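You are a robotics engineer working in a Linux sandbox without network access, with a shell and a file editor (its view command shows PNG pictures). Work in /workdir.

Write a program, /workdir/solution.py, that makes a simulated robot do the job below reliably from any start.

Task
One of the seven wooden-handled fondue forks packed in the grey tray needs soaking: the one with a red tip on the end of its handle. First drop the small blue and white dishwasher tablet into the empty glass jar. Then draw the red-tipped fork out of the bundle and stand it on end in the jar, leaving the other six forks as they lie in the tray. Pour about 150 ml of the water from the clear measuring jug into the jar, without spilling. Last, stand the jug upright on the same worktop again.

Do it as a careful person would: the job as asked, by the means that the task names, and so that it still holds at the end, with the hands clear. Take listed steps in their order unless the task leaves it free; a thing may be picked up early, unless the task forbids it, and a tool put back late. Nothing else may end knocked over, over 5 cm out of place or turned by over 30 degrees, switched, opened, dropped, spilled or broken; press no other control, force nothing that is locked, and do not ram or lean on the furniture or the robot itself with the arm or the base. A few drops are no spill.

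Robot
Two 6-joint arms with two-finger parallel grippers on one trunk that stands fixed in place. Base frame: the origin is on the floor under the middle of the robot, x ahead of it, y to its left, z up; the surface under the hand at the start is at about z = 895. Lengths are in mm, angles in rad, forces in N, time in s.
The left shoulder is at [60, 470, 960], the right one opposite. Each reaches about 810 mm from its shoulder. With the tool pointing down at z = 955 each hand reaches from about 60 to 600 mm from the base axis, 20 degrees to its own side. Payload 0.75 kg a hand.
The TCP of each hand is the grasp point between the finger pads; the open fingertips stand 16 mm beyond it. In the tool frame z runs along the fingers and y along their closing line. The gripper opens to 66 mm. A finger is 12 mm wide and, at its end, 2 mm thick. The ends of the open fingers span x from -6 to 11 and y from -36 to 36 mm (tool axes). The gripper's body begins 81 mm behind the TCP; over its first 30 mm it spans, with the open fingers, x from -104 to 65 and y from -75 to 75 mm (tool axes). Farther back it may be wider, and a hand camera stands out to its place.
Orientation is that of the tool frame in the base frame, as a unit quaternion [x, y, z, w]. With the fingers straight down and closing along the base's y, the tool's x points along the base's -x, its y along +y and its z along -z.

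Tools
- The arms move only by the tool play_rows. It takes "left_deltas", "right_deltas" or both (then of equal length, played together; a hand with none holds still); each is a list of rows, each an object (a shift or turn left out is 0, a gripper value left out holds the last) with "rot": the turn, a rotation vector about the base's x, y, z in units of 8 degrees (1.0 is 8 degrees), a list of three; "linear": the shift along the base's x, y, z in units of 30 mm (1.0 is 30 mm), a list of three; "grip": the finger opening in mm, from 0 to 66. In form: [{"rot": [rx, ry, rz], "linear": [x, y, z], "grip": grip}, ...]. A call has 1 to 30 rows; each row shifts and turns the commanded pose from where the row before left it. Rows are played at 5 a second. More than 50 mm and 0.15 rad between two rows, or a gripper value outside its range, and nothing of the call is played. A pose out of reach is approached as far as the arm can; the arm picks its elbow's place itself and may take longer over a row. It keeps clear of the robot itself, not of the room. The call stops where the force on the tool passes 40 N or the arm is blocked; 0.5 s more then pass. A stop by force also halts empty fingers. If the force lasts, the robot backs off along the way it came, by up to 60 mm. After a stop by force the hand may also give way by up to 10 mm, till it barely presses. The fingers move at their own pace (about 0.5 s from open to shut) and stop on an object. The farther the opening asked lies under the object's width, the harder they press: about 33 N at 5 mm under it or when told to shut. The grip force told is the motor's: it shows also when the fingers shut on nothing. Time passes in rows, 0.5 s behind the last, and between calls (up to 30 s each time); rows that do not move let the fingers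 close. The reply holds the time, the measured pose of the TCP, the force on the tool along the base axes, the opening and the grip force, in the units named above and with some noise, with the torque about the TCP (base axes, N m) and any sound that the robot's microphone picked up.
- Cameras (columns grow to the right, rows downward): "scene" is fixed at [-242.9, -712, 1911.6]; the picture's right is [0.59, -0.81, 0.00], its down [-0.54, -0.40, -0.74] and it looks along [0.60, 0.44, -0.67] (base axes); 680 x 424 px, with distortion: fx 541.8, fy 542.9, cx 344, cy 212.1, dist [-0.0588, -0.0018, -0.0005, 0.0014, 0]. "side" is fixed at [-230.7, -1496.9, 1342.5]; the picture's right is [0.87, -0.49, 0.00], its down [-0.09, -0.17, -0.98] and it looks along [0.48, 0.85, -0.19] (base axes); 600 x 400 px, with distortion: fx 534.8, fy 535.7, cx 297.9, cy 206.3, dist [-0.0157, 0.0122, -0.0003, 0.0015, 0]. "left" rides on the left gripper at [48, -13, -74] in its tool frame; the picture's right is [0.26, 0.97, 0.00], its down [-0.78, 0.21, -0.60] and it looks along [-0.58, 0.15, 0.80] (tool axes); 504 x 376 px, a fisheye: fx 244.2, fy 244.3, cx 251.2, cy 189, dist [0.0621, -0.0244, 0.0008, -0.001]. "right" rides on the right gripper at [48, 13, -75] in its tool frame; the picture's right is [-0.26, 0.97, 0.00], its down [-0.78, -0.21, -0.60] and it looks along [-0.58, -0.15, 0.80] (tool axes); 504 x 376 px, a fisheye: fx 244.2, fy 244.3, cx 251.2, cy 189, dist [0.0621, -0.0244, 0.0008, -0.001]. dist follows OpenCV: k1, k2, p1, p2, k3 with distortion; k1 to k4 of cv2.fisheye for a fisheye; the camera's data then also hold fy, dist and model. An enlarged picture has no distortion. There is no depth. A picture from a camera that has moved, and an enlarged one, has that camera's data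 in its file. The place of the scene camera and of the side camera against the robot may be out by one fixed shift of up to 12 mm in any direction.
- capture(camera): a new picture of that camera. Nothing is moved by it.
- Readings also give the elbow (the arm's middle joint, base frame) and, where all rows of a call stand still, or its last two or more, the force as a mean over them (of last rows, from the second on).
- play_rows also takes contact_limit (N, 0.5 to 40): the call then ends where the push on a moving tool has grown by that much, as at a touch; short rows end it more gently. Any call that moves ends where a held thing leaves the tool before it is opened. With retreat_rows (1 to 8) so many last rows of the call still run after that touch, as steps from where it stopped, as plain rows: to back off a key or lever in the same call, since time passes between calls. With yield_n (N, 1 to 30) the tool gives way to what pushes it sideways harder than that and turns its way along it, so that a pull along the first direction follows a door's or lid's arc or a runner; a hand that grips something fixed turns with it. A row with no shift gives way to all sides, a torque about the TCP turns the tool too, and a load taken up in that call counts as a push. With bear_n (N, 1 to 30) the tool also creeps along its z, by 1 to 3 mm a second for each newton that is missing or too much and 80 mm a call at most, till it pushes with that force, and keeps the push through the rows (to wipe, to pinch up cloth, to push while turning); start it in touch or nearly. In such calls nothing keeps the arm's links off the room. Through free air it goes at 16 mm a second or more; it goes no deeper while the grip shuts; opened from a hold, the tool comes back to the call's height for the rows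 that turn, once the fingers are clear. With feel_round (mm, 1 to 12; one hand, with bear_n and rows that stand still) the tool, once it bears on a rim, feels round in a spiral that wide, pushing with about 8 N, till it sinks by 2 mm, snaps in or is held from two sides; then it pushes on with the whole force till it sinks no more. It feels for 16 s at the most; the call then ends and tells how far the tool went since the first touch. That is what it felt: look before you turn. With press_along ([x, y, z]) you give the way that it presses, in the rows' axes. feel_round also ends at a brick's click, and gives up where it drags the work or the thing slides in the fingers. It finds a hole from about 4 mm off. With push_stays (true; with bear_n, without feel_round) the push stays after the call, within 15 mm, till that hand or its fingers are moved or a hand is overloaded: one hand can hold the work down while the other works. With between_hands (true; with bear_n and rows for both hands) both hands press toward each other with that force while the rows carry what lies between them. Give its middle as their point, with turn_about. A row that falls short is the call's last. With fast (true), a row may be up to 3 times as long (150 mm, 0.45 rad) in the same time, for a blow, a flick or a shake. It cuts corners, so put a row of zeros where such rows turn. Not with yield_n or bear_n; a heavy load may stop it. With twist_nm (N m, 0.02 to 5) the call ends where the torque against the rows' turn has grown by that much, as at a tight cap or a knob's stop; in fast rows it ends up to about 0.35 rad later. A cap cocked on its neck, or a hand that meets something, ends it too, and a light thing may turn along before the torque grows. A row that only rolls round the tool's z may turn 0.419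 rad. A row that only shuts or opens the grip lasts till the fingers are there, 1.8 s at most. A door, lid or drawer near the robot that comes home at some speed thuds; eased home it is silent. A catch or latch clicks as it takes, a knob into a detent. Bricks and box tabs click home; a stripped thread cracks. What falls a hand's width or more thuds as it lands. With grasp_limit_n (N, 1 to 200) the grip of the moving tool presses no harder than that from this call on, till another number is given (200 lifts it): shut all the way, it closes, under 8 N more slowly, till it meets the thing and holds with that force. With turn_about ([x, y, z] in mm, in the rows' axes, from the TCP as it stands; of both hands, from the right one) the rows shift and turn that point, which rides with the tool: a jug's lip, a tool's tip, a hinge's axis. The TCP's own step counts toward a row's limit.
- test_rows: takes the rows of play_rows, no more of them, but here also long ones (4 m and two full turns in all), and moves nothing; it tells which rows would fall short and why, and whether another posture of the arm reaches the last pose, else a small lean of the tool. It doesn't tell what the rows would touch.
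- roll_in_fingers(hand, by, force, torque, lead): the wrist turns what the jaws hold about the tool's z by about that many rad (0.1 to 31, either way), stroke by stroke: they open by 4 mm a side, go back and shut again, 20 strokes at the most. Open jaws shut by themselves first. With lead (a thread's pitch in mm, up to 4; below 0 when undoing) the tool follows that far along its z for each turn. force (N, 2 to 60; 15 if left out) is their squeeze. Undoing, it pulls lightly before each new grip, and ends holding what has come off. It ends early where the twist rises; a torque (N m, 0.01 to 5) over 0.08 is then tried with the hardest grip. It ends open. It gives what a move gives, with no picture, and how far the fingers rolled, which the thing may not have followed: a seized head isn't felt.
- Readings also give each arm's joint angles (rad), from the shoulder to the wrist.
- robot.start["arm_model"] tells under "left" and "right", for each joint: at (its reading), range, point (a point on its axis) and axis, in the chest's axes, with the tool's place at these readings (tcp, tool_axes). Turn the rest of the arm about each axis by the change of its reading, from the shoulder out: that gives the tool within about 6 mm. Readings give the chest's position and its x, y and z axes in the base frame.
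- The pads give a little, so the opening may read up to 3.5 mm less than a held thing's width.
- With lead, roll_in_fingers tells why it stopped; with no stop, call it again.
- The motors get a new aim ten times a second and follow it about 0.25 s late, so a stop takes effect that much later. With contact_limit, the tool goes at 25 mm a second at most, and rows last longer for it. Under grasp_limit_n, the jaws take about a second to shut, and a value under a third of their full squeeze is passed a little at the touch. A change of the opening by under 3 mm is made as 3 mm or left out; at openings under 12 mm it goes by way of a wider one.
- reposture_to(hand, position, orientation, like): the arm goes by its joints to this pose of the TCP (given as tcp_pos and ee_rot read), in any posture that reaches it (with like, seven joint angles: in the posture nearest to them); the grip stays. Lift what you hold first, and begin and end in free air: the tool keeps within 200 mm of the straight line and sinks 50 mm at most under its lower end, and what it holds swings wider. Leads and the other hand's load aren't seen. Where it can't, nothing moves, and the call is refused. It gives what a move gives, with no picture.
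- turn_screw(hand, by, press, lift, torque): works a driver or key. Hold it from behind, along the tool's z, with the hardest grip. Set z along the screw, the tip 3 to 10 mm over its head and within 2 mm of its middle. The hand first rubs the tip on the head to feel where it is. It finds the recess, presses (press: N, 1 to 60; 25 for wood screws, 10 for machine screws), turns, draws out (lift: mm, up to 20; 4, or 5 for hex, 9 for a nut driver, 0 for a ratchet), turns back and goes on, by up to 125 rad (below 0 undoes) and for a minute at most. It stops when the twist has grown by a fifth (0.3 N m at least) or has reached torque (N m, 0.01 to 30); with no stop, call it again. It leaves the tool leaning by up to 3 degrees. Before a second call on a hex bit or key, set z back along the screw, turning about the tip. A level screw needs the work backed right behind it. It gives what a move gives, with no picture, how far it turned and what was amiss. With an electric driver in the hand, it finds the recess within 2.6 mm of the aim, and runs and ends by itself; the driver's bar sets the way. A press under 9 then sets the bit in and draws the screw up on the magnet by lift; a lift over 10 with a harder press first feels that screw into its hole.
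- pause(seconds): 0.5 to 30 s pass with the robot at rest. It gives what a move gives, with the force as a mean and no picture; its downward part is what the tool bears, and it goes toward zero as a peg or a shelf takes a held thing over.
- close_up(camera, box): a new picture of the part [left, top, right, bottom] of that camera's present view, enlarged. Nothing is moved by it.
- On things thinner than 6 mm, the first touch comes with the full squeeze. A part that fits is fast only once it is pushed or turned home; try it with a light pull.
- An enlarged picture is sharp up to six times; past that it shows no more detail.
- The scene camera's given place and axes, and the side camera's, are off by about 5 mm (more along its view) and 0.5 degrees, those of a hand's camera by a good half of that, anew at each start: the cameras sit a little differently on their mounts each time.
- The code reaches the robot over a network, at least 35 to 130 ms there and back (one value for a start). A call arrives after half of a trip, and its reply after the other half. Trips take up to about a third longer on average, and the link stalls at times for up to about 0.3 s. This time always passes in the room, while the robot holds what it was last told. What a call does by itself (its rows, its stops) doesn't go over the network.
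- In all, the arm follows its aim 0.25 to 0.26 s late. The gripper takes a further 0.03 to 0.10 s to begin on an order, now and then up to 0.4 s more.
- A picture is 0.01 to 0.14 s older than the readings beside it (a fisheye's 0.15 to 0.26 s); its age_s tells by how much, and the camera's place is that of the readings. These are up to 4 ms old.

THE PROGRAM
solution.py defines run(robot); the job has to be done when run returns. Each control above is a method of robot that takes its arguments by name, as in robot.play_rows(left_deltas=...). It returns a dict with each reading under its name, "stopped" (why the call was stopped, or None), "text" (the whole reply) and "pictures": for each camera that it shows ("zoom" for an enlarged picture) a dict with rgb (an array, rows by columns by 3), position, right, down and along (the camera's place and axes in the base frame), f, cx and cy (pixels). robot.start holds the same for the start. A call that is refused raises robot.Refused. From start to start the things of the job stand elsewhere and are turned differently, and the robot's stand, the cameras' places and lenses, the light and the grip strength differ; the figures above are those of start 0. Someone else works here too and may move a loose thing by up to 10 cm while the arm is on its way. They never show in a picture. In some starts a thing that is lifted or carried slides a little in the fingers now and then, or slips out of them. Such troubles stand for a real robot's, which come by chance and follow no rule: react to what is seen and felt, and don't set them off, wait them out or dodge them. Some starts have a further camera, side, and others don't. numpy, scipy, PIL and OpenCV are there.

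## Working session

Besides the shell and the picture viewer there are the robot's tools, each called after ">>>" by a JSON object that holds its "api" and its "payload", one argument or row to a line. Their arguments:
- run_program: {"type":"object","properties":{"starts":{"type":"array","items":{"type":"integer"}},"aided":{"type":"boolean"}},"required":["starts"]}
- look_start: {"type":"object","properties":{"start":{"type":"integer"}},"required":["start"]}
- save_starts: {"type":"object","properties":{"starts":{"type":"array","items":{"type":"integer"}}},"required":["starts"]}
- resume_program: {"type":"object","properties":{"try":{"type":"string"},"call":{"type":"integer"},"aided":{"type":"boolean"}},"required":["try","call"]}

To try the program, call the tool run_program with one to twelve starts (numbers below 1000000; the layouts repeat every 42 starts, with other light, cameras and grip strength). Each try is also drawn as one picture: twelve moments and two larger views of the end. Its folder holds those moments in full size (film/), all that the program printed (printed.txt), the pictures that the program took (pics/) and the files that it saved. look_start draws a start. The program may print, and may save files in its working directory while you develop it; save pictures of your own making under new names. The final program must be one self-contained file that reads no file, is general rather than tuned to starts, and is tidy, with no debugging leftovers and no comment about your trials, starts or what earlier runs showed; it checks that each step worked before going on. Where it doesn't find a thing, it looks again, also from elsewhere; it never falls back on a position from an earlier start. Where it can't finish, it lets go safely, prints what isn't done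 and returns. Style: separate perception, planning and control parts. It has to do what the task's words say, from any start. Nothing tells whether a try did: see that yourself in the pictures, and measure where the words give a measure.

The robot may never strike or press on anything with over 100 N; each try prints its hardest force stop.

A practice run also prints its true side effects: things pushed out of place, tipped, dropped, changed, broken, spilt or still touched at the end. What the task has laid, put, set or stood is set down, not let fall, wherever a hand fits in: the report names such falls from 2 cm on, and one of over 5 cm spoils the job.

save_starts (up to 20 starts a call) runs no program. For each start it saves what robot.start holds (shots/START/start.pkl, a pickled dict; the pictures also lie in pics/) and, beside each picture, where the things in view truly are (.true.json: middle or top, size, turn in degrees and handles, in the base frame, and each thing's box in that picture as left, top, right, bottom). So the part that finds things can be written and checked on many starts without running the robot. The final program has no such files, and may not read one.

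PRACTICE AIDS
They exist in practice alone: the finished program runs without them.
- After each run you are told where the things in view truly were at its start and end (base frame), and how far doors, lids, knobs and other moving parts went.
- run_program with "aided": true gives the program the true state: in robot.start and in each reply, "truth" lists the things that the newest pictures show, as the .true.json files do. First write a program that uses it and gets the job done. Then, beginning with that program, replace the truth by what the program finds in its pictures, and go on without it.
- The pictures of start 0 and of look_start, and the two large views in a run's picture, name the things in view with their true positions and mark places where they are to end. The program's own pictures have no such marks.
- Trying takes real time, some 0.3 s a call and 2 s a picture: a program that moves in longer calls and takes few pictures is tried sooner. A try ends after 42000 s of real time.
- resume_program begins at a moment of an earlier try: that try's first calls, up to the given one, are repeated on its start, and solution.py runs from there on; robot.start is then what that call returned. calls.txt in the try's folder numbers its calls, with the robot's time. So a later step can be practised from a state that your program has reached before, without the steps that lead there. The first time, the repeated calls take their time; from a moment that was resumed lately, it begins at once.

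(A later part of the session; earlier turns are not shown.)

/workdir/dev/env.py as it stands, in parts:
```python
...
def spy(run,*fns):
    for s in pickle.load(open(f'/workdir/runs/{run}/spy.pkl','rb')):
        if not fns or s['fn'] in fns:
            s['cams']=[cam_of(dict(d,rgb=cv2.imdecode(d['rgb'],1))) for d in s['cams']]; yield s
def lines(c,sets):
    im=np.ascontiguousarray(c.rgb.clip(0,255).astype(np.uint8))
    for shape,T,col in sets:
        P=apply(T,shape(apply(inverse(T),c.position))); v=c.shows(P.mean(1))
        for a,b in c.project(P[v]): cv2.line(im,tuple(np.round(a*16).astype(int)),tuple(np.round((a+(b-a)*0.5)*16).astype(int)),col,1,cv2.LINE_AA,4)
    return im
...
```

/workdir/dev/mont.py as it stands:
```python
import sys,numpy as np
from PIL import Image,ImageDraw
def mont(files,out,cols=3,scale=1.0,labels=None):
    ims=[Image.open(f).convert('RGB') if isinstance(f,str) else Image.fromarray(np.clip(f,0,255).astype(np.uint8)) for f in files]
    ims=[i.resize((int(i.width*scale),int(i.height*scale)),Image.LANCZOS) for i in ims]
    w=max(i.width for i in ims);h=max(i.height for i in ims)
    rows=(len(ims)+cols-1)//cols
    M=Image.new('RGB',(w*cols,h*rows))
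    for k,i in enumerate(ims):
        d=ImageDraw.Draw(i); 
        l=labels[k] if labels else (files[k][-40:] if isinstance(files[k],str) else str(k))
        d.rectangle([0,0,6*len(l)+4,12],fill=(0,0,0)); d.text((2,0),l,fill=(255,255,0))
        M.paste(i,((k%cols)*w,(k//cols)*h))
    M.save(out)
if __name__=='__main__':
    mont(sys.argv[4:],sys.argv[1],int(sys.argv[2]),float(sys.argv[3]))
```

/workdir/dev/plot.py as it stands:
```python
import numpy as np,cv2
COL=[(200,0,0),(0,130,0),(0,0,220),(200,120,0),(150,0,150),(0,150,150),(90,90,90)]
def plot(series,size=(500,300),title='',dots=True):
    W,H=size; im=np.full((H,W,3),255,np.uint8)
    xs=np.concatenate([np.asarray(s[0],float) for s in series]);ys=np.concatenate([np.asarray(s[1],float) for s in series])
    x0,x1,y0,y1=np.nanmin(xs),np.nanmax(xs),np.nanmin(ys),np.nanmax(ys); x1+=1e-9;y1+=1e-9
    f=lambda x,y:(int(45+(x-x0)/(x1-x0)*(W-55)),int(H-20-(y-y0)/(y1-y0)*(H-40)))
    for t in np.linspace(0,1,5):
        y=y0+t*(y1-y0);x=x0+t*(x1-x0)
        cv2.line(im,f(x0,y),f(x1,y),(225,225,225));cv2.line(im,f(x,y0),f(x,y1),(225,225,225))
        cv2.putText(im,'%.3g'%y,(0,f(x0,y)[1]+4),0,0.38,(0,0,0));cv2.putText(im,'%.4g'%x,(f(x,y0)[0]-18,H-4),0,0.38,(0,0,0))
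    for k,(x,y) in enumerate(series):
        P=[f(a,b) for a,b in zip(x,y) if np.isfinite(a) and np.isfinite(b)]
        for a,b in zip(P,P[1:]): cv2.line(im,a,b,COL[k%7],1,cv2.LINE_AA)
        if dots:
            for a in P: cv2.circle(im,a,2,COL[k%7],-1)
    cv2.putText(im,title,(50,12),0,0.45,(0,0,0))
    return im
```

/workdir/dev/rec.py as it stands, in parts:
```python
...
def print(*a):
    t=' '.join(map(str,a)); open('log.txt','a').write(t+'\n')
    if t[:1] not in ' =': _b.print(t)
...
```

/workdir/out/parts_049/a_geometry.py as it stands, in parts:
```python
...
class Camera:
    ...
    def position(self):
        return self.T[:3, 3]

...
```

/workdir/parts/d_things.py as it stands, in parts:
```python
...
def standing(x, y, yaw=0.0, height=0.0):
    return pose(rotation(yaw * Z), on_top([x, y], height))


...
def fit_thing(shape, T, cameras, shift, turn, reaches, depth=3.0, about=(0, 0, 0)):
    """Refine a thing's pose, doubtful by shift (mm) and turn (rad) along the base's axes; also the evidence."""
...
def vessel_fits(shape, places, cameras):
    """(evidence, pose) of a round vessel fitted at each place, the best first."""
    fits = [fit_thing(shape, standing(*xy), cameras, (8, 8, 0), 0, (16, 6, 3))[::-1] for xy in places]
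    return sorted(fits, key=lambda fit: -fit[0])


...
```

```bash
cd /workdir && cat dev/env.py dev/rec.py && cat runs/049_start1194/log.txt | sed -n 1,140p
```

```text
import sys,glob,pickle,json,os
import numpy as np
np.set_printoptions(suppress=True,linewidth=160,precision=2)
sys.path.insert(0,'/workdir/dev')
for _f in sorted(glob.glob('/workdir/parts/*.py')): exec(compile(open(_f).read(),_f,'exec'))
from mont import mont
from plot import plot
def start_of(s): return pickle.load(open(f'/workdir/shots/{s}/start.pkl','rb'))
_st=start_of(0)
KIN={h:Kinematics(_st['arm_model'][h],np.array(_st['chest position'],float)) for h in('left','right')}
def load_rec(run):
    log=pickle.load(open(f'/workdir/runs/{run}/rec.pkl','rb'))
    for n,k,r in log:
        for p in r.get('pictures',{}).values(): p['rgb']=cv2.imdecode(p['rgb'],1)
    return log
def cam_of(d):
    c=Camera.__new__(Camera); c.screens=NO_BALLS; c.__dict__.update(d); c.rgb=c.rgb.astype(np.float32); return c
def views(run): return [cam_of(d) for d in pickle.load(open(f'/workdir/runs/{run}/views.pkl','rb'))]
SURVEYS=[42,85,129,176,227,273,317,361,409,459]
def layout(s):
    th={}
    for k in (s%42,s%42+42,s%42+84):
      for f in glob.glob(f'/workdir/shots/{k}/pics/*.true.json'):
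        for t in json.load(open(f))['things']:
            if t['name']=='right worktop' or 'centre' in t: th.setdefault(t['name'],[]).append(t)
    L={}; g=lambda n:th[n][0]
    t=g('dishwasher tablet'); L['tablet']=np.r_[t['centre'][:2],t['yaw']*DEG]
    L['jar']=np.array(g('empty jar')['centre'][:2])
    t=g('measuring jug'); L['jug']=np.r_[np.array(t['centre'][:2])+23.5*heading(t['yaw']*DEG)[:2],t['yaw']*DEG]
    L['fork']=np.array(g('fondue fork')['centre'][:2]); L['tray']=L['fork']-[0,3]
    w=g('right worktop')['top']; L['x0']=w[0]-200; L['dy']=w[1]+250
    return L
class Replay:
    """Plays a recorded try back to the code, offline."""
    class Refused(Exception): pass
    class End(BaseException): pass
    def __init__(s,run): s.log=load_rec(run); s.start=s.log[0][2]; s.i=0
    def __getattr__(s,n):
        def f(**k):
            s.i+=1
            if s.i>=len(s.log): raise Replay.End()
            e=s.log[s.i]; assert e[0]==n,(s.i,e[0],n); s.last=e[2]; return e[2]
        return f
class FakeArm:
    held=NO_BALLS; burdened=False
    def __init__(s,h):
        s.side=h; s.kinematics=KIN[h]; s.mount=inverse(pose(Rotation.from_quat(_st[h+'_ee_rot']).as_matrix(),_st[h+'_tcp_pos']))@Camera(_st['pictures'][h]).T
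        s.q=Eyes.posture(s,*Eyes.PARK)
def fake_scene(s):
    L=layout(s); front,cov=pickle.load(open('/workdir/runs/018_start459/room.pkl','rb')); c=map_cells(10); R=layout(459)
    cov=cov&~((c[...,0]<front+330)&(c[...,1]<R['dy']+320))&(np.linalg.norm(c-R['jug'][:2]-[30,-10],axis=-1)>85)
    cov=ndimage.shift(cov,[round((L['x0']-280)/10),round((L['dy']+100)/10)],order=0,mode='nearest')
    cov|=(np.abs(c-L['tray'])<[83,128]).all(-1)
    way=np.array([0,-np.cos(7*DEG),-np.sin(7*DEG)])
    return Scene([FakeArm('right'),FakeArm('left')],L['x0'],cov,standing(*L['tablet']+[0,0,np.pi/2],7),pose(tool_axes(way,Z),np.r_[L['fork'],917]-123*way),standing(*L['jar']),standing(*L['jug']))
def spy(run,*fns):
    for s in pickle.load(open(f'/workdir/runs/{run}/spy.pkl','rb')):
        if not fns or s['fn'] in fns:
            s['cams']=[cam_of(dict(d,rgb=cv2.imdecode(d['rgb'],1))) for d in s['cams']]; yield s
def lines(c,sets):
    im=np.ascontiguousarray(c.rgb.clip(0,255).astype(np.uint8))
    for shape,T,col in sets:
        P=apply(T,shape(apply(inverse(T),c.position))); v=c.shows(P.mean(1))
        for a,b in c.project(P[v]): cv2.line(im,tuple(np.round(a*16).astype(int)),tuple(np.round((a+(b-a)*0.5)*16).astype(int)),col,1,cv2.LINE_AA,4)
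    return im
def scene_from(cams,dropped=True):
    import io,contextlib
    j=Job.__new__(Job); j.arms=[FakeArm('right'),FakeArm('left')]; j.tablet_dropped=dropped; j.stood=None; j.levels=[]; j.water=None
    with contextlib.redirect_stdout(io.StringIO()): j.take_in(cams)
    return j.scene
def all_looks(*pats):
    """(name, start, cameras) of recorded look-overs."""
    for p in pats or ('018','032','033','034'):
        for d in sorted(glob.glob(f'/workdir/runs/{p}*')):
            run=d.split('/')[-1]; s=int(run.split('start')[1])
            if os.path.exists(d+'/views.pkl'): yield run,s,views(run)
            elif os.path.exists(d+'/spy.pkl'):
                for x in spy(run,'find_vessels'): yield run+':%d'%x['i'],s,x['cams']


import pickle as _pickle, gc as _gc, builtins as _b
class _Rec:
    def __init__(s,robot,resume=None):
        s.r=robot; s.Refused=robot.Refused; s.old=[]
        if resume:
            s.old=_pickle.load(open('/workdir/runs/%s/rec.pkl'%resume[0],'rb'))[:resume[1]+1]
            s.log=[s.old.pop(0)]; s.start=s._full(s.log[0][2])
        else:
            s.start=robot.start; s.log=[('start',{},s._strip(robot.start))]
        s.replay=bool(resume)
    def _strip(s,r):
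        r=dict(r)
        if 'pictures' in r: r['pictures']={k:dict(p,rgb=cv2.imencode('.png',p['rgb'])[1]) for k,p in r['pictures'].items()}
        return r
    def _full(s,r):
        r=dict(r)
        if 'pictures' in r: r['pictures']={k:dict(p,rgb=cv2.imdecode(p['rgb'],1)) for k,p in r['pictures'].items()}
        return r
    def _fix(s):
        for a in [o for o in _gc.get_objects() if isinstance(o,Arm)]:
            h=a.side; rd=lambda r:pose(Rotation.from_quat(r[h+'_ee_rot']).as_matrix(),r[h+'_tcp_pos']); C=rd(s.start)
            for n,k,r in s.log[1:]:
                for row in k.get(h+'_deltas',[]):
                    C=nudged(C,np.r_[30*np.array(row.get('linear',[0,0,0])),8*DEG*np.array(row.get('rot',[0,0,0]))])
                if h+'_deltas' in k and r['stopped']: C=rd(r)
            a.command=C
    def __getattr__(s,n):
        def f(**k):
            if s.old:
                e=s.old.pop(0); assert e[0]==n,('replay differs at',len(s.log),e[0],n); s.log.append(e); r=s._full(e[2])
                if not s.old: s._fix(); print('--- live from call',len(s.log))
            else:
                r=getattr(s.r,n)(**k); s.log.append((n,k,s._strip(r)))
            s.last=r; return r
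        return f
_run=run
def run(robot):
    r=_Rec(robot,globals().get('RESUME'))
    try: _run(r)
    finally: _pickle.dump(r.log,open('rec.pkl','wb'))
def print(*a):
    t=' '.join(map(str,a)); open('log.txt','a').write(t+'\n')
    if t[:1] not in ' =': _b.print(t)
_SHOTS=[]
def _pack(c): return dict(c.__dict__,rgb=cv2.imencode('.png',c.rgb.clip(0,255).round().astype(np.uint8))[1])
def _spy(name):
    f=globals()[name]
    def g(*a,**k):
        r=f(*a,**k); cams=next(x for x in a if isinstance(x,list) and x and isinstance(x[0],Camera))
        _SHOTS.append(dict(i=len(_R[0].log),fn=name,cams=[_pack(c) for c in cams],args=[x.__name__ if callable(x) else x for x in a if not isinstance(x,list)],kw=k,res=r)); return r
    globals()[name]=g
for _n in ('find_vessels','refind_vessel','held_jug','held_fork','refind_tablet','refind_fork','jar_volume'): _spy(_n)
_R=[]; _init=_Rec.__init__
def _i(s,*a): _R.append(s); _init(s,*a)
_Rec.__init__=_i
_run2=run
def run(robot):
    try: _run2(robot)
    finally: _pickle.dump(_SHOTS,open('spy.pkl','wb'))
      tablet shares [0.0, 0.0, 0.0, 0.0, 0.0, 0.0, 0.75, 0.0, 0.0, 0.0]
      tablet likeness [0.88, 0.14, 0.5, 0.5] [293. 134.  11.]
      tablet likeness [0.15, 0.02, 0.17, 0.14] [427.  -7.  37.]
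      wood [134. 127. 113.]
      standing votes 0.0 rival 9.98 14
      levels [47.8, 47.0, 47.4, 46.4, 47.4, 48.7]
   found [[295.0, 135.0], [406.0, -4.0], [511.0, 153.0], [665.0, -158.0]] -4 in jar False False water 217
== drop_tablet [27]
      tablet again [0.95] [ 0.   0.8  0.   0.   0.  -2.5]
      tablet again [0.95] [ 0.3 -0.1  0.   0.   0.  -0.4]
      opening [25.2, 25.2, 25.2]
      refind 1.06 [-0.2, 2.2]
      refind 1.09 [1.7, 4.2]
      tablet shares [1.0, 1.0, 0.46, 1.0, 1.0, 1.0, 1.0, 1.0, 0.96, 1.0]
      tablet likeness [0.19, 0.02, 0.18, 0.15] [426.  -7.  37.]
      wood [152. 144. 128.]
      standing votes 0.0 rival 10.97 15
      levels [47.9, 47.8, 46.6, 47.3, 46.3, 46.5, 48.4, 46.1]
   found [None, [406.0, -4.0], [511.0, 153.0], [665.0, -158.0]] -4 in jar True False water 217
== stand_fork [98]
      wood [47.]
      wood [42.]
While standing the fork in the jar: the fingers do not get between the forks.
   at [118]
      tablet shares [1.0, 1.0, 0.79, 1.0, 1.0, 1.0, 1.0, 1.0, 0.96]
      wood [152. 144. 127.]
      standing votes 0.0 rival 10.96 14
      levels [47.9, 47.9, 46.8, 47.6, 46.4, 46.7, 48.2, 45.9]
   found [None, [405.0, -3.0], [511.0, 153.0], [665.0, -158.0]] -4 in jar True False water 217
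== stand_fork [157]
      wood [47.]
      wood [44.]
      wood [32.]
   fork shut left 55 [ 0.7 -0.1  1.2] 1.1
      opening [8.8, 8.8, 8.8]
   held [[0.5, 2.7, -6.1], [-6.3, 4.2, -6.2]]
      refind 1.0 [-0.7, -0.1]
         others [(1.0, [-0.7, -0.1]), (0.62, [-136.9, 25.1])]
   down [-0.7  0.1  6.1] prongs [ 2.3 29.3 14.8]
      tablet shares [1.0, 1.0, 0.79, 1.0, 1.0, 1.0, 1.0, 1.0, 0.92, 0.96]
      wood [58. 56. 54.]
      standing votes 9.91 rival 3.96 15
      levels [47.9, 47.9, 46.6, 47.3, 47.6, 46.4, 46.8, 48.3, 46.4]
   found [None, [612.0, -8.0], [511.0, 153.0], [665.0, -158.0]] -4 in jar True True water 217
== fill_jar [248]
   restage right [-86.   8.  79.] [395.  82.] -40
      refind 1.37 [-1.3, 0.6]
      refind 1.39 [-1.0, 0.3]
      opening [8.1, 7.9, 7.9]
      held 1.29 1 [-1 -2  0  0  1 -1] tilt 6.4
      held 1.35 1 [ 0  0 -1  0  0  0] tilt 0.5
   put down [395.  82.] 0.3
      tablet shares [1.0, 1.0, 0.42, 0.0, 1.0, 1.0, 1.0, 0.79, 0.92]
      wood [56. 54. 53.]
      standing votes 8.89 rival 3.95 14
      levels [47.6, 46.7, 47.0, 46.6]
   found [None, [612.0, -8.0], [511.0, 153.0], [398.0, 80.0]] -41 in jar True True water 217
== fill_jar [325]
   pour left [-86.   8.  78.] 285 5.8
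      refind 1.43 [-1.0, 1.7]
      refind 1.21 [-1.0, 2.1]
      opening [8.1, 8.0, 8.0]
      held 1.26 1 [-4 -3 -1 -1  2 -1] tilt 7.0
      refind 1.18 [0.9, 0.3]
      held 1.19 1 [ 3  5  2  0 -1  0] tilt 1.8
      held 1.16 1 [-1 -2 -1  0  0  1] tilt 29.6
      held 1.09 1 [ 0 -1  0  0 -1  2] tilt 49.9
      refind 0.89 [22.0, 1.4]
         others [(0.89, [22.0, 1.5]), (0.68, [19.4, 97.2])]
      held 1.21 1 [ 0  0 -2 -1  1 -3] tilt 1.4
While pouring the water: the jar has been moved.
   at [385]
      held 1.32 1 [-2 -3  1 -1  1  1] tilt 3.2
   put down [398.  80.] 0.3
      tablet shares [1.0, 1.0, 0.04, 0.0, 1.0, 1.0, 1.0, 0.92, 0.92]
      wood [53. 52. 51.]
      standing votes 7.91 rival 3.95 14
      levels [47.5, 46.5, 47.1, 47.3]
   found [None, [612.0, -8.0], [511.0, 153.0], [398.0, 78.0]] -43 in jar True True water 217
== fill_jar [439]
   pour left [-86.   8.  79.] 285 5.5
      refind 1.36 [-0.7, 2.0]
      refind 1.38 [-0.7, 1.7]
      opening [8.0, 7.9, 7.9]
      held 1.3 1 [-3 -3  0 -1  1 -2] tilt 6.9
      refind 1.15 [0.7, 0.2]
      held 1.15 1 [ 3  5  2  0 -1  1] tilt 2.2
      held 1.18 1 [-2 -1 -1  1  1  0] tilt 30.9
      held 1.03 1 [-1 -2  1  0 -1 -3] tilt 49.1
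      refind 0.91 [21.7, 1.2]
         others [(0.91, [21.8, 1.2]), (0.74, [146.3, 49.9])]
      held 1.16 1 [ 1  1 -2 -1  1  3] tilt 0.9
While pouring the water: the jar has been moved.
   at [498]
      held 1.36 1 [-2 -2  0  0  1  0] tilt 1.6
   put down [398.  78.] 0.3
      tablet shares [1.0, 1.0, 0.04, 0.0, 1.0, 1.0, 1.0, 0.92, 0.92]
      wood [57. 55. 54.]
      standing votes 7.91 rival 3.95 14
      levels [47.2, 46.3, 46.5, 46.6]
   found [None, [612.0, -8.0], [511.0, 153.0], [398.0, 76.0]] -44 in jar True True water 216
== fill_jar [553]
   pour left [-87.   8.  78.] 285 5.2
      refind 1.44 [-0.8, 1.8]
      refind 1.2 [-1.1, 2.2]
      opening [8.2, 8.0, 8.0]
      held 1.2 1 [-4 -3 -1  0  2 -1] tilt 7.2
      refind 1.16 [0.2, -0.1]
      held 1.23 1 [ 3  6  0  1 -1 -1] tilt 1.9
      held 1.13 1 [ 1 -3  0  0  0  2] tilt 29.6
      held 1.06 1 [ 0 -2 -1 -1 -1  1] tilt 49.8
      refind 0.97 [17.0, 4.2]
         others [(0.97, [17.0, 4.1]), (0.85, [32.1, 4.7])]
      held 1.13 1 [-2  3 -1  1  1 -2] tilt 2.7
While pouring the water: the jar has been moved.
   at [612]
      held 1.26 1 [-2 -4  1  0  1  0] tilt 1.5
   put down [398.  76.] 0.5
      tablet shares [1.0, 1.0, 0.17, 0.0, 1.0, 1.0, 1.0, 1.0, 0.92]
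      wood [55. 54. 53.]
      standing votes 8.91 rival 3.95 14
      levels [47.4, 46.8, 46.4, 44.7]
   found [None, [612.0, -8.0], [511.0, 153.0], [397.0, 73.0]] -43 in jar True True water 215
== fill_jar [666]
   pour left [-86.   7.  76.] 270 4.9
      refind 1.43 [-0.8, 1.5]
      refind 1.28 [-1.1, 1.7]
      opening [8.3, 8.2, 8.2]
      held 1.2 1 [-4 -3 -1 -1  2 -1] tilt 6.8
      refind 1.23 [0.6, -0.4]
      held 1.1 1 [ 0  3 -1 -1  1  1] tilt 1.4
      held 1.08 1 [ 1 -4  0 -1 -1 -1] tilt 28.5
      held 1.05 1 [ 0  0  0  1  0 -2] tilt 50.5
      refind 0.91 [19.4, -2.0]
         others [(0.91, [19.4, -2.0]), (0.75, [63.2, 97.4])]
      held 1.11 1 [-1  0 -3 -1  1  2] tilt 1.7
While pouring the water: the jar has been moved.
   at [727]
      held 1.2 1 [-1  0  0  1  1 -1] tilt 1.2
   put down [397.  73.] 0.2
```

```bash
cd /workdir && cat parts/n_eyes.py && cat runs/049_start1093/log.txt | tail -50
```

```text
# ======================================================================================
# Control: taking pictures
# ======================================================================================


class Eyes:
    """Takes pictures and works out where each was truly taken from."""

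    # x, y, z, yaw and lean of the left hand; the right hand mirrors them
    SURVEY = [(320, 330, 1160, -0.3, 0.25), (400, 330, 1170, -0.3, 0.6), (330, 80, 1160, -0.35, 0.45), (390, 140, 1140, -1.3, 0.25)]
    FURTHER = [(380, 430, 1150, -0.9, 0.6), (300, 220, 1170, 0.2, 0.1), (400, 220, 1150, -0.6, 0.7), (330, 60, 1140, -0.8, 0.25)]
    PARK = (170, 700, 1170, 1.0, 0.1)

    def __init__(self, robot, arms):
        self.robot, self.arms = robot, arms
        self.scene = Camera(robot.start["pictures"]["scene"])
        self.worktop = None
        self.gains = {}

    @staticmethod
    def posture(arm, x, y, z, yaw, lean):
        side = 1 if arm.side == "left" else -1
        return arm.kinematics.solve(pose(tool_facing(side * yaw, lean), [x, side * y, z]))

    def _screens(self, name):
        """What may stand in a camera's way: the arms, but of its own only the fingers."""
        return np.concatenate([Figure(arm, arm.opening).whole(arm.q)[-2 * len(FINGER_BALLS) if arm.side == name else 0:]
                               for arm in self.arms])

    def _enlarged(self, name, camera, low, high):
        """An enlarged part of a camera's view, with that camera's true pose."""
        box = [int(v) for v in (*np.maximum(low, 0), *np.minimum(high, camera.size))]
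        zoom = Camera(self.robot.close_up(camera=name, box=box)["pictures"]["zoom"], self._screens(name))
        zoom.T = camera.T @ inverse(camera.told) @ zoom.told
        zoom.rgb *= self.gains.get(name, 1)
        return zoom

    def _around(self, name, camera, centre, radius):
        pixel = camera.project(centre)
        if not camera.sees(pixel):
            return []
        shape = np.ones(2) if camera.fisheye else camera.size / camera.size[1]
        half = np.minimum(shape * camera.focal * radius / np.linalg.norm(centre - camera.position), camera.size / 2)
        low = np.clip(pixel - half, 0, camera.size - 2 * half)
        return [self._enlarged(name, camera, low, low + 2 * half)]

    def from_above(self, centre, radius):
        """A list of the scene camera's enlarged picture of a place; empty if it is out of view."""
        return self._around("scene", self.scene, centre, radius)

    def whole_worktop(self):
        """Enlarged pictures of the scene camera that together cover the worktop within reach."""
        cells = np.stack(np.meshgrid(np.arange(240, 760, 20), np.arange(-500, 420, 20)), -1).reshape(-1, 2)
        pixels = self.scene.project(on_top(cells))
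        pixels = pixels[self.scene.sees(pixels)]
        first, span, tile = pixels.min(0), np.ptp(pixels, axis=0), self.scene.size / 2.6
        count = np.ceil(span / (tile - 12)).astype(int)
        zooms = []
        for index in np.ndindex(*count):
            low = np.clip(first + span * (np.array(index) + 0.5) / count - tile / 2, 0, self.scene.size - tile)
            if np.all((pixels > low + 8) & (pixels < low + tile - 8), 1).sum() > 12:
                zooms.append(self._enlarged("scene", self.scene, low, low + tile))
        return zooms

    def _shot(self, arm):
        shot = self.robot.capture(camera=arm.side)["pictures"][arm.side]
        camera = Camera(shot, self._screens(arm.side))
        camera.T = arm.pose @ arm.mount
        camera.rgb *= self.gains.get(arm.side, 1)
        return shot, camera

    def _balance(self, name, cameras):
        self.gains[name] = white_balance(cameras)
        for camera in cameras:
            camera.rgb *= self.gains[name]

    def from_hand(self, arm, centre=None, radius=None, trim=True):
        """A list of the hand's picture and, for a given place, an enlarged one; trims the arm's calibration."""
        arm.wait(0.5)
        camera = self._shot(arm)[1]
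        if trim and camera.position[2] > TOP + 140 and self.worktop.locate(camera, (12, 3), 3):
            error = difference(camera.T @ inverse(arm.mount), arm.pose)
            arm.offsets = arm.offsets + arm.joint_step(arm.q, error)
        return [camera] + ([] if centre is None else self._around(arm.side, camera, centre, radius))

    def survey(self):
        """Look over the worktop from above and with both hands, and calibrate on it; returns the pictures."""
        calibrations = [Calibration(arm.nominal, arm.q, arm.mount) for arm in self.arms]
        for arm in self.arms:
            arm.follow([self.posture(arm, *self.PARK)], grip=66)
        zooms = self.whole_worktop()
        self._balance("scene", zooms)
        self.worktop = Worktop(zooms)
        taken = []
        for arm, calibration in zip(self.arms, calibrations):
            shots = []
            for place, opening in zip(self.SURVEY, (66, 66, 66, 30)):
                arm.follow([self.posture(arm, *place)], grip=opening, rest=3)
                shot, camera = self._shot(arm)
                shots.append((shot, arm.opening))
                sighting = self.worktop.locate(camera, (70, 6, 3), 30)
                if sighting:
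                    calibration.add(arm.q_read, *sighting, camera)
                taken.append((calibration, arm.q_read, camera))
            calibration.seat = fit_mount(arm.mount, shots)
            self._balance(arm.side, [camera for owner, _, camera in taken if owner is calibration])
            arm.follow([self.posture(arm, *place) for place in (self.SURVEY[0], self.PARK)], grip=66)
            if len(calibration.sightings) < 2:
                raise Trouble(f"the {arm.side} hand's camera could not be calibrated on the worktop")
        self.scene.T = calibrate_together(self.scene.T, calibrations)
        for arm, calibration in zip(self.arms, calibrations):
            arm.adopt(calibration)
        for zoom in zooms:
            zoom.T = self.scene.T @ inverse(self.scene.told) @ zoom.told
        self.worktop = Worktop(zooms)
        for calibration, q, camera in taken:
            camera.T = calibration.camera_pose(q)
            self.worktop.locate(camera, (4,), 2)
        for _, _, camera in taken:
            self.worktop.add(camera, 0.3)
        return zooms + [camera for _, _, camera in taken]
   found [[397.0, 10.0], [371.0, -114.0], [501.0, 22.0], [627.0, -237.0]] -118 in jar False False water 236
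== drop_tablet [27]
      tablet again [0.97] [1.3 1.  0.  0.  0.  3.5]
      tablet again [0.95] [-0.1  0.5  0.   0.   0.   0.4]
      opening [25.2, 25.2, 25.2]
      refind 1.14 [-0.3, -0.4]
      refind 1.15 [0.2, -0.2]
      tablet shares [1.0, 1.0, 0.0, 0.96, 1.0, 1.0, 1.0, 1.0, 1.0, 1.0, 1.0]
      tablet likeness [0.21, 0.04, 0.14, 0.16] [ 393. -119.   34.]
      wood [169. 157. 141.]
      standing votes 0.0 rival 7.99 15
      levels [52.1, 52.0, 50.8, 51.2, 50.6, 50.5, 50.6]
   found [None, [371.0, -114.0], [501.0, 22.0], [627.0, -237.0]] -118 in jar True False water 236
== stand_fork [102]
      wood [42.]
      wood [46.]
      wood [40.]
   fork shut right 85 [0.3 1.1 0.9] 1.3
      opening [9.1, 9.1, 9.1]
   held [[-2.3, -4.9, 0.9], [-0.1, 17.7, -0.2]]
      refind 1.17 [0.2, -0.5]
   down [-0.   0.5 -1.4] prongs [ 11.2 -20.5   7.5]
      tablet shares [1.0, 1.0, 0.0, 0.96, 1.0, 0.96, 1.0, 1.0, 1.0, 1.0, 1.0]
      wood [257. 200. 157.]
      standing votes 0.0 rival 10.97 15
      levels [52.0, 52.0, 50.7, 51.0, 51.2, 50.6, 50.8]
   found [None, [369.0, 116.0], [499.0, 23.0], [627.0, -237.0]] -118 in jar True False water 236
== stand_fork [188]
      wood [47.]
      wood [45.]
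      wood [27.]
   fork shut left 85 [0.4 2.4 1.1] 1.2
      opening [9.1, 9.1, 9.1]
   held [[0.1, -0.4, 1.0], [0.0, 2.8, 0.9]]
      refind 1.18 [-0.6, 0.8]
   down [-1.4 -0.9  0.1] prongs [ -2.1 -32.7  10. ]
      tablet shares [1.0, 1.0, 0.0, 0.92, 1.0, 0.83, 1.0, 1.0, 0.96, 1.0, 0.88]
      wood [100.  98.  95.]
      standing votes 6.98 rival 3.99 15
      levels [52.0, 52.1, 51.0, 51.1, 50.5, 50.4, 50.6]
   found [None, [618.0, -54.0], [498.0, 13.0], [627.0, -237.0]] -118 in jar True True water 236
== fill_jar [283]
   restage right [-25. -39. 128.] [ 477. -447.] 160
      refind 1.28 [0.0, 0.9]
      refind 1.18 [0.1, 1.1]
      opening [7.9, 6.0, 5.8]
      held 1.28 163 [-17  11   2   5   5   8] tilt 8.1
      held 1.21 1 [-2  4 -1  2  0  1] tilt 1.4
   put down [ 477. -447.] 3.3
Given up: the jar or the jug is nowhere to be seen. Not done: pouring the water.
```

```bash
cd /workdir && export OMP_NUM_THREADS=1 && cat > /tmp/v1.py <<'E'
import sys; sys.path.insert(0,'/workdir/dev')
from env import *
ims=[]
for s in spy('049_start1194','refind_vessel'):
    if s['args'][0]=='jar_outline' and s['i']>340:
        last=s['args'][1]; res=s['res']
        print(s['i'],last[:2,3],None if res is None else res[:2,3],len(s['cams']),[c.position.round() for c in s['cams']])
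        if s['i']<400:
            for c in s['cams']:
                ims.append(lines(c,[(jar_outline,last,(0,255,0))]+([(jar_outline,res,(255,0,0))] if res is not None else [])))
import PIL.Image as I
W=620
ims=[cv2.resize(i,(W,int(W*i.shape[0]/i.shape[1]))) for i in ims]
H=max(i.shape[0] for i in ims)
sheet=np.zeros((H*2,W*3,3),np.uint8)
for k,i in enumerate(ims[:6]): sheet[k//3*H:k//3*H+i.shape[0],k%3*W:k%3*W+W]=i
I.fromarray(sheet).save('/tmp/v1.png')
E
python3 /tmp/v1.py
```

```text
358 [510.86 153.32] [511.75 153.62] 3 [array([ 246.,   83., 1116.]), array([ 246.,   83., 1116.]), array([  -1.,  488., 2009.])]
380 [511.75 153.62] [533.76 155.04] 3 [array([ 245.,   84., 1113.]), array([ 245.,   84., 1113.]), array([  -1.,  488., 2009.])]
471 [510.88 153.31] [511.59 153.52] 3 [array([ 246.,   84., 1115.]), array([ 246.,   84., 1115.]), array([  -1.,  488., 2009.])]
493 [511.59 153.52] [533.33 154.68] 3 [array([ 244.,   85., 1112.]), array([ 244.,   85., 1112.]), array([  -1.,  488., 2009.])]
584 [510.92 153.33] [511.1  153.22] 3 [array([ 179.,   65., 1155.]), array([ 179.,   65., 1155.]), array([  -1.,  488., 2009.])]
607 [511.1  153.22] [528.1  157.37] 3 [array([ 178.,   66., 1155.]), array([ 178.,   66., 1155.]), array([  -1.,  488., 2009.])]
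699 [510.84 153.37] [511.47 152.98] 3 [array([ 235.,  156., 1116.]), array([ 235.,  156., 1116.]), array([  -1.,  488., 2009.])]
722 [511.47 152.98] [530.86 151.  ] 3 [array([ 234.,  157., 1114.]), array([ 234.,  157., 1114.]), array([  -1.,  488., 2009.])]
813 [510.92 153.31] [511.12 153.27] 3 [array([ 180.,   66., 1157.]), array([ 180.,   66., 1157.]), array([  -1.,  488., 2009.])]
834 [511.12 153.27] [528.16 157.51] 3 [array([ 179.,   67., 1157.]), array([ 179.,   67., 1157.]), array([  -1.,  488., 2009.])]
927 [510.84 153.32] [511.02 153.13] 3 [array([ 178.,   66., 1155.]), array([ 178.,   66., 1155.]), array([  -1.,  488., 2009.])]
950 [511.02 153.13] [527.18 157.53] 3 [array([ 177.,   67., 1154.]), array([ 177.,   67., 1154.]), array([  -1.,  488., 2009.])]
1042 [510.9  153.29] [510.94 153.54] 3 [array([ 272.,   19., 1118.]), array([ 272.,   19., 1118.]), array([  -1.,  488., 2009.])]
1063 [510.94 153.54] [511.46 154.37] 3 [array([ 271.,   20., 1114.]), array([ 271.,   20., 1114.]), array([  -1.,  488., 2009.])]
```

View /tmp/v1.png

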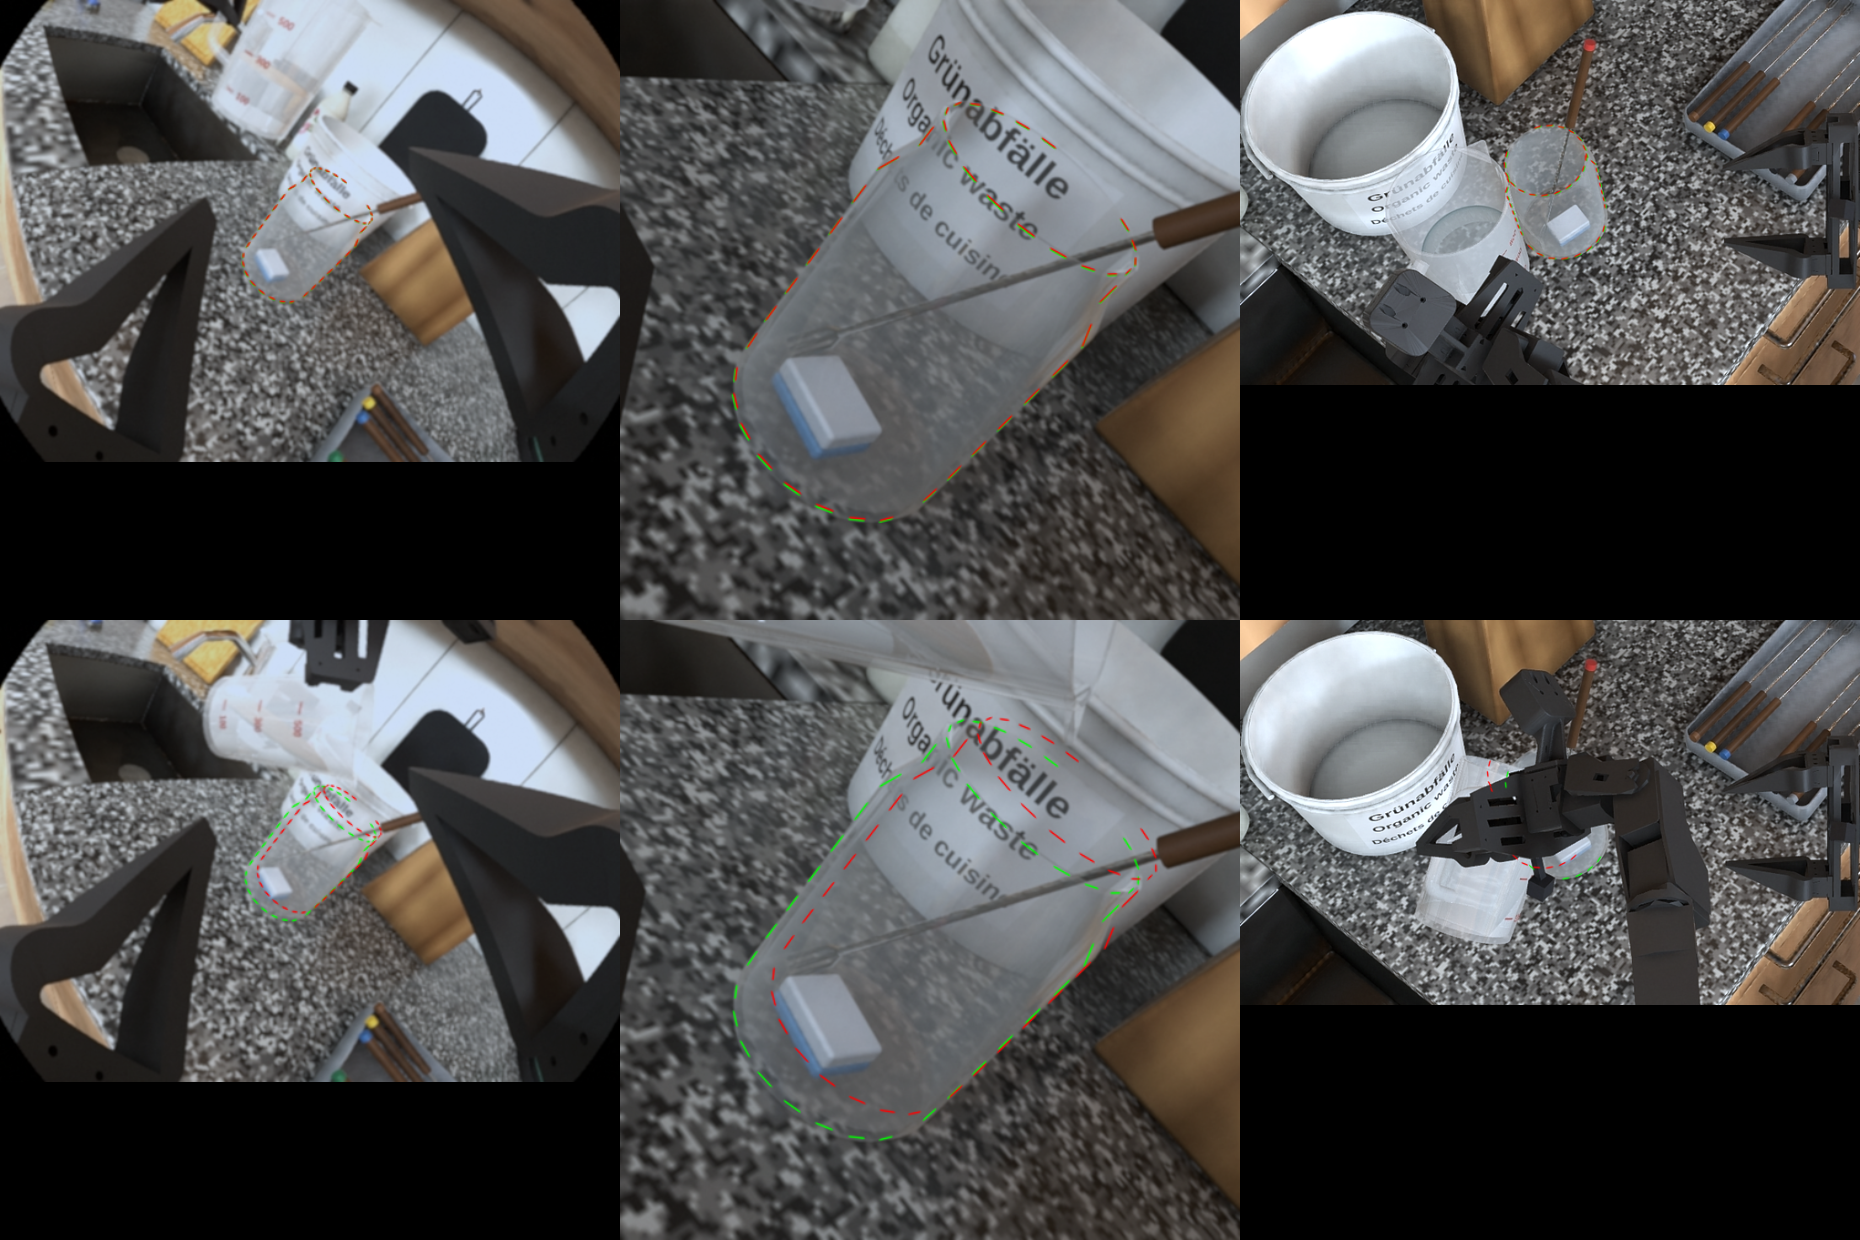

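```bash
cd /workdir && export OMP_NUM_THREADS=1 && cat > /tmp/v2.py <<'E'
import sys; sys.path.insert(0,'/workdir/dev')
from env import *
for d in sorted(glob.glob('/workdir/runs/04[0-9]*')):
    run=d.split('/')[-1]
    if not os.path.exists(d+'/spy.pkl'): continue
    for s in spy(run,'refind_vessel'):
        shape=globals()[s['args'][0]]; last=s['args'][1]; cams=s['cams']
        Tn,en=fit_thing(shape,standing(*last[:2,3]),cams,(3,3,0),0,(5,3))
        ew,Tw=vessel_fits(shape,[last[:2,3]],cams)[0]
        d=np.linalg.norm(Tn[:2,3]-Tw[:2,3])
        if d>1.5 or max(en,ew)<1.0 or s['res'] is None:
            print(run,s['i'],s['args'][0][:3],'narrow %.2f'%en,(Tn[:2,3]-last[:2,3]).round(1),'wide %.2f'%ew,(Tw[:2,3]-last[:2,3]).round(1),'res',None if s['res'] is None else (s['res'][:2,3]-last[:2,3]).round(1),flush=True)
E
timeout 570 python3 /tmp/v2.py
```

```text
040_start1072 51 jar narrow 0.96 [-0.6  1. ] wide 0.96 [-0.6  1. ] res [-0.6  1. ]
040_start1072 60 jar narrow 0.96 [ 0.2 -0.4] wide 0.96 [ 0.2 -0.4] res [ 0.2 -0.4]
040_start1153 319 jar narrow 1.00 [0.2 0.1] wide 1.00 [0.2 0.1] res [0.3 0. ]
041_start1077 272 jug narrow 1.19 [-0.5  1.4] wide 1.10 [ 2.2 -2.8] res [ 2.2 -2.8]
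041_start1078 268 jug narrow 1.13 [-1.3  1.2] wide 1.22 [ 0.5 -1.3] res [ 0.5 -1.3]
041_start1081 272 jug narrow 1.33 [-1.8  1.6] wide 1.14 [-2.2  3.3] res [-2.2  3.3]
042_start1084 201 jug narrow 1.15 [1.4 0. ] wide 1.15 [-0.6  1.3] res [-0.6  1.3]
042_start1084 266 jug narrow 1.20 [-0.3 -0.1] wide 0.96 [-3.4 -0.4] res [-3.4 -0.4]
042_start1159 257 jug narrow 1.18 [1.5 6.1] wide 1.15 [1.9 8.2] res [1.9 8.2]
042_start1159 265 jug narrow 1.13 [1.5 4.4] wide 1.02 [2.2 7.8] res [2.2 7.8]
042_start1159 282 jar narrow 0.93 [-0.6 -0.4] wide 0.93 [-0.6 -0.4] res [-0.6 -0.4]
042_start1159 306 jar narrow 0.97 [-0.1  0.3] wide 0.97 [-0.1  0.3] res [-0.1  0.3]
047_start1086 213 jug narrow 1.07 [ 1.2 -1.5] wide 1.13 [ 1.8 -3. ] res [ 1.8 -3. ]
049_start1174 99 jar narrow 1.11 [0.2 0.1] wide 1.10 [4.9 4.1] res [4.9 4.1]
049_start1174 319 jug narrow 1.08 [-1.7  1.8] wide 1.13 [-5.6 -7.2] res [-5.6 -7.2]
049_start1174 328 jug narrow 0.77 [-0.1  0.1] wide 0.69 [-7.1 -2. ] res None
049_start1174 373 jug narrow 1.01 [-1.9  1.8] wide 1.19 [-7.5 -6.6] res [-7.5 -6.6]
049_start1174 381 jug narrow 0.75 [-0.9  1.8] wide 0.81 [-9.7 -3.6] res None
049_start1194 380 jar narrow 1.04 [1.9 0.5] wide 0.89 [22.   1.4] res [22.   1.4]
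049_start1194 493 jar narrow 1.07 [1.6 0.4] wide 0.91 [21.8  1.2] res [21.7  1.2]
049_start1194 567 jug narrow 1.18 [-0.8  0.6] wide 1.20 [-1.1  2.2] res [-1.1  2.2]
049_start1194 607 jar narrow 1.05 [1.  0.2] wide 0.96 [17.   4.1] res [17.   4.2]
049_start1194 722 jar narrow 1.10 [ 1.2 -0.1] wide 0.91 [19.4 -2. ] res [19.4 -2. ]
049_start1194 834 jar narrow 1.05 [1.1 0.3] wide 0.95 [17.1  4.2] res [17.   4.2]
049_start1194 950 jar narrow 1.02 [-0.1 -0.1] wide 0.94 [16.2  4.4] res [16.2  4.4]
049_start1201 190 jug narrow 1.25 [-0.6  1.2] wide 1.14 [4.1 6.9] res [4.1 6.9]
```

```bash
cd /workdir && export OMP_NUM_THREADS=1 && grep -v "tablet shares\|wood \[\|levels\|standing votes" runs/049_start1174/log.txt | tail -60; cat > /tmp/v1.py <<'E'
import sys; sys.path.insert(0,'/workdir/dev')
from env import *
ims=[]
run=sys.argv[1]; which=[int(a) for a in sys.argv[2:]]
for s in spy(run,'refind_vessel'):
    if s['i'] in which:
        shape=globals()[s['args'][0]]; last=s['args'][1]; res=vessel_fits(shape,[last[:2,3]],s['cams'])[0][1]
        for c in (s['cams']+s['cams'])[:3]:
            ims.append(lines(c,[(shape,last,(0,255,0)),(shape,res,(255,0,0))]))
import PIL.Image as I
W=620
ims=[cv2.resize(i,(W,int(W*i.shape[0]/i.shape[1]))) for i in ims]
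H=max(i.shape[0] for i in ims)
sheet=np.zeros((H*2,W*3,3),np.uint8)
for k,i in enumerate(ims[:6]): sheet[k//3*H:k//3*H+i.shape[0],k%3*W:k%3*W+W]=i
I.fromarray(sheet).save('/tmp/v1.png')
E
python3 /tmp/v1.py 049_start1174 319 328
```

```text
      tablet again [0.] [-15.4 -18.9   0.    0.    0.  -82.4]
While dropping the tablet into the jar: the tablet has been moved.
   at [32]
      tablet likeness [0.89, 0.09, 0.46, 0.45] [371. 113.  11.]
      tablet likeness [0.2, 0.04, 0.17, 0.14] [340.  44.  37.]
   found [[371.0, 115.0], [320.0, 48.0], [497.0, 38.0], [471.0, -105.0]] 167 in jar False False water 211
== drop_tablet [69]
      tablet again [0.95] [ 0.4 -0.9  0.   0.   0.  -3.1]
      tablet again [0.95] [-0.   0.1  0.   0.   0.  -0.7]
      opening [25.1, 25.1, 25.1]
      refind 1.08 [-0.7, 0.9]
      refind 1.1 [4.9, 4.1]
      tablet likeness [0.19, 0.04, 0.18, 0.18] [341.  43.  34.]
   found [None, [320.0, 48.0], [497.0, 38.0], [471.0, -105.0]] 167 in jar True False water 211
== stand_fork [140]
   fork shut left 75 [0.8 0.4 0.4] 0.4
      opening [8.7, 8.7, 8.7]
   held [[2.2, 1.6, -3.3], [-5.7, -15.7, -4.0]]
      refind 1.23 [-0.5, 0.4]
   down [0.8 0.8 4.5] prongs [-11.5   1.8  13.6]
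   found [None, [661.0, -54.0], [497.0, 38.0], [471.0, -105.0]] 167 in jar True True water 211
== fill_jar [234]
   restage right [-88.  -8.  78.] [ 381. -345.] 180
      refind 1.21 [-1.1, 0.7]
      refind 1.37 [0.3, -0.3]
      opening [11.4, 11.4, 11.4]
      held 1.03 1 [ -7 -17   3  -1   3 -12] tilt 8.7
      held 1.22 1 [ 0 -5 -8 -4  0  7] tilt 4.4
   put down [ 381. -345.] 8.0
   found [None, [666.0, -58.0], [497.0, 38.0], [383.0, -346.0]] -173 in jar True True water 212
== fill_jar [313]
   pour right [-88.   8.  78.] 330 5.6
      refind 1.13 [-5.6, -7.2]
      refind 0.69 [-7.1, -2.0]
         others [(0.72, [44.9, -96.5]), (0.65, [-4.5, -6.8])]
While pouring the water: the jug has been moved.
   at [329]
   found [None, [667.0, -59.0], [497.0, 38.0], [383.0, -346.0]] -173 in jar True True water 212
== fill_jar [367]
   pour right [-87.   8.  78.] 330 5.0
      refind 1.19 [-7.5, -6.6]
      refind 0.81 [-9.7, -3.6]
         others [(0.79, [-6.6, -7.9]), (0.66, [46.1, -105.8])]
      opening [7.2, 7.2, 6.8]
      held 0.96 1 [ 2 -1  0  0 -1  0] tilt 3.9
      refind 1.17 [0.2, -0.7]
      held 1.38 1 [-4 -4 -1 -4  2  3] tilt 4.9
      held 1.28 1 [ 0 -3 -1  0  0  0] tilt 29.4
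      held 1.26 1 [ 2  0  0  0 -1 -1] tilt 50.1
      refind 1.05 [-0.3, -0.2]
      held 1.23 1 [-1  0  2  0  0  0] tilt 58.5
   water 212 ready 59.0 [433]
   read tilt 80.6 of 81.0 lip [-6.9  4.9 22.6]
      bands [[0.035, 32.0], [0.002, 31.25]]
   in the jar 148
      held 1.37 1 [ 0  0 -2  0  0  1] tilt 0.6
      held 1.29 1 [-1 -2  1  0  1  1] tilt 1.7
   put down [ 471. -105.] 0.8
   found [None, [660.0, -57.0], [497.0, 38.0], [474.0, -107.0]] 47 in jar False True water 65
Done: the tablet and the fork are in the jar, with about 147 ml of water.
```

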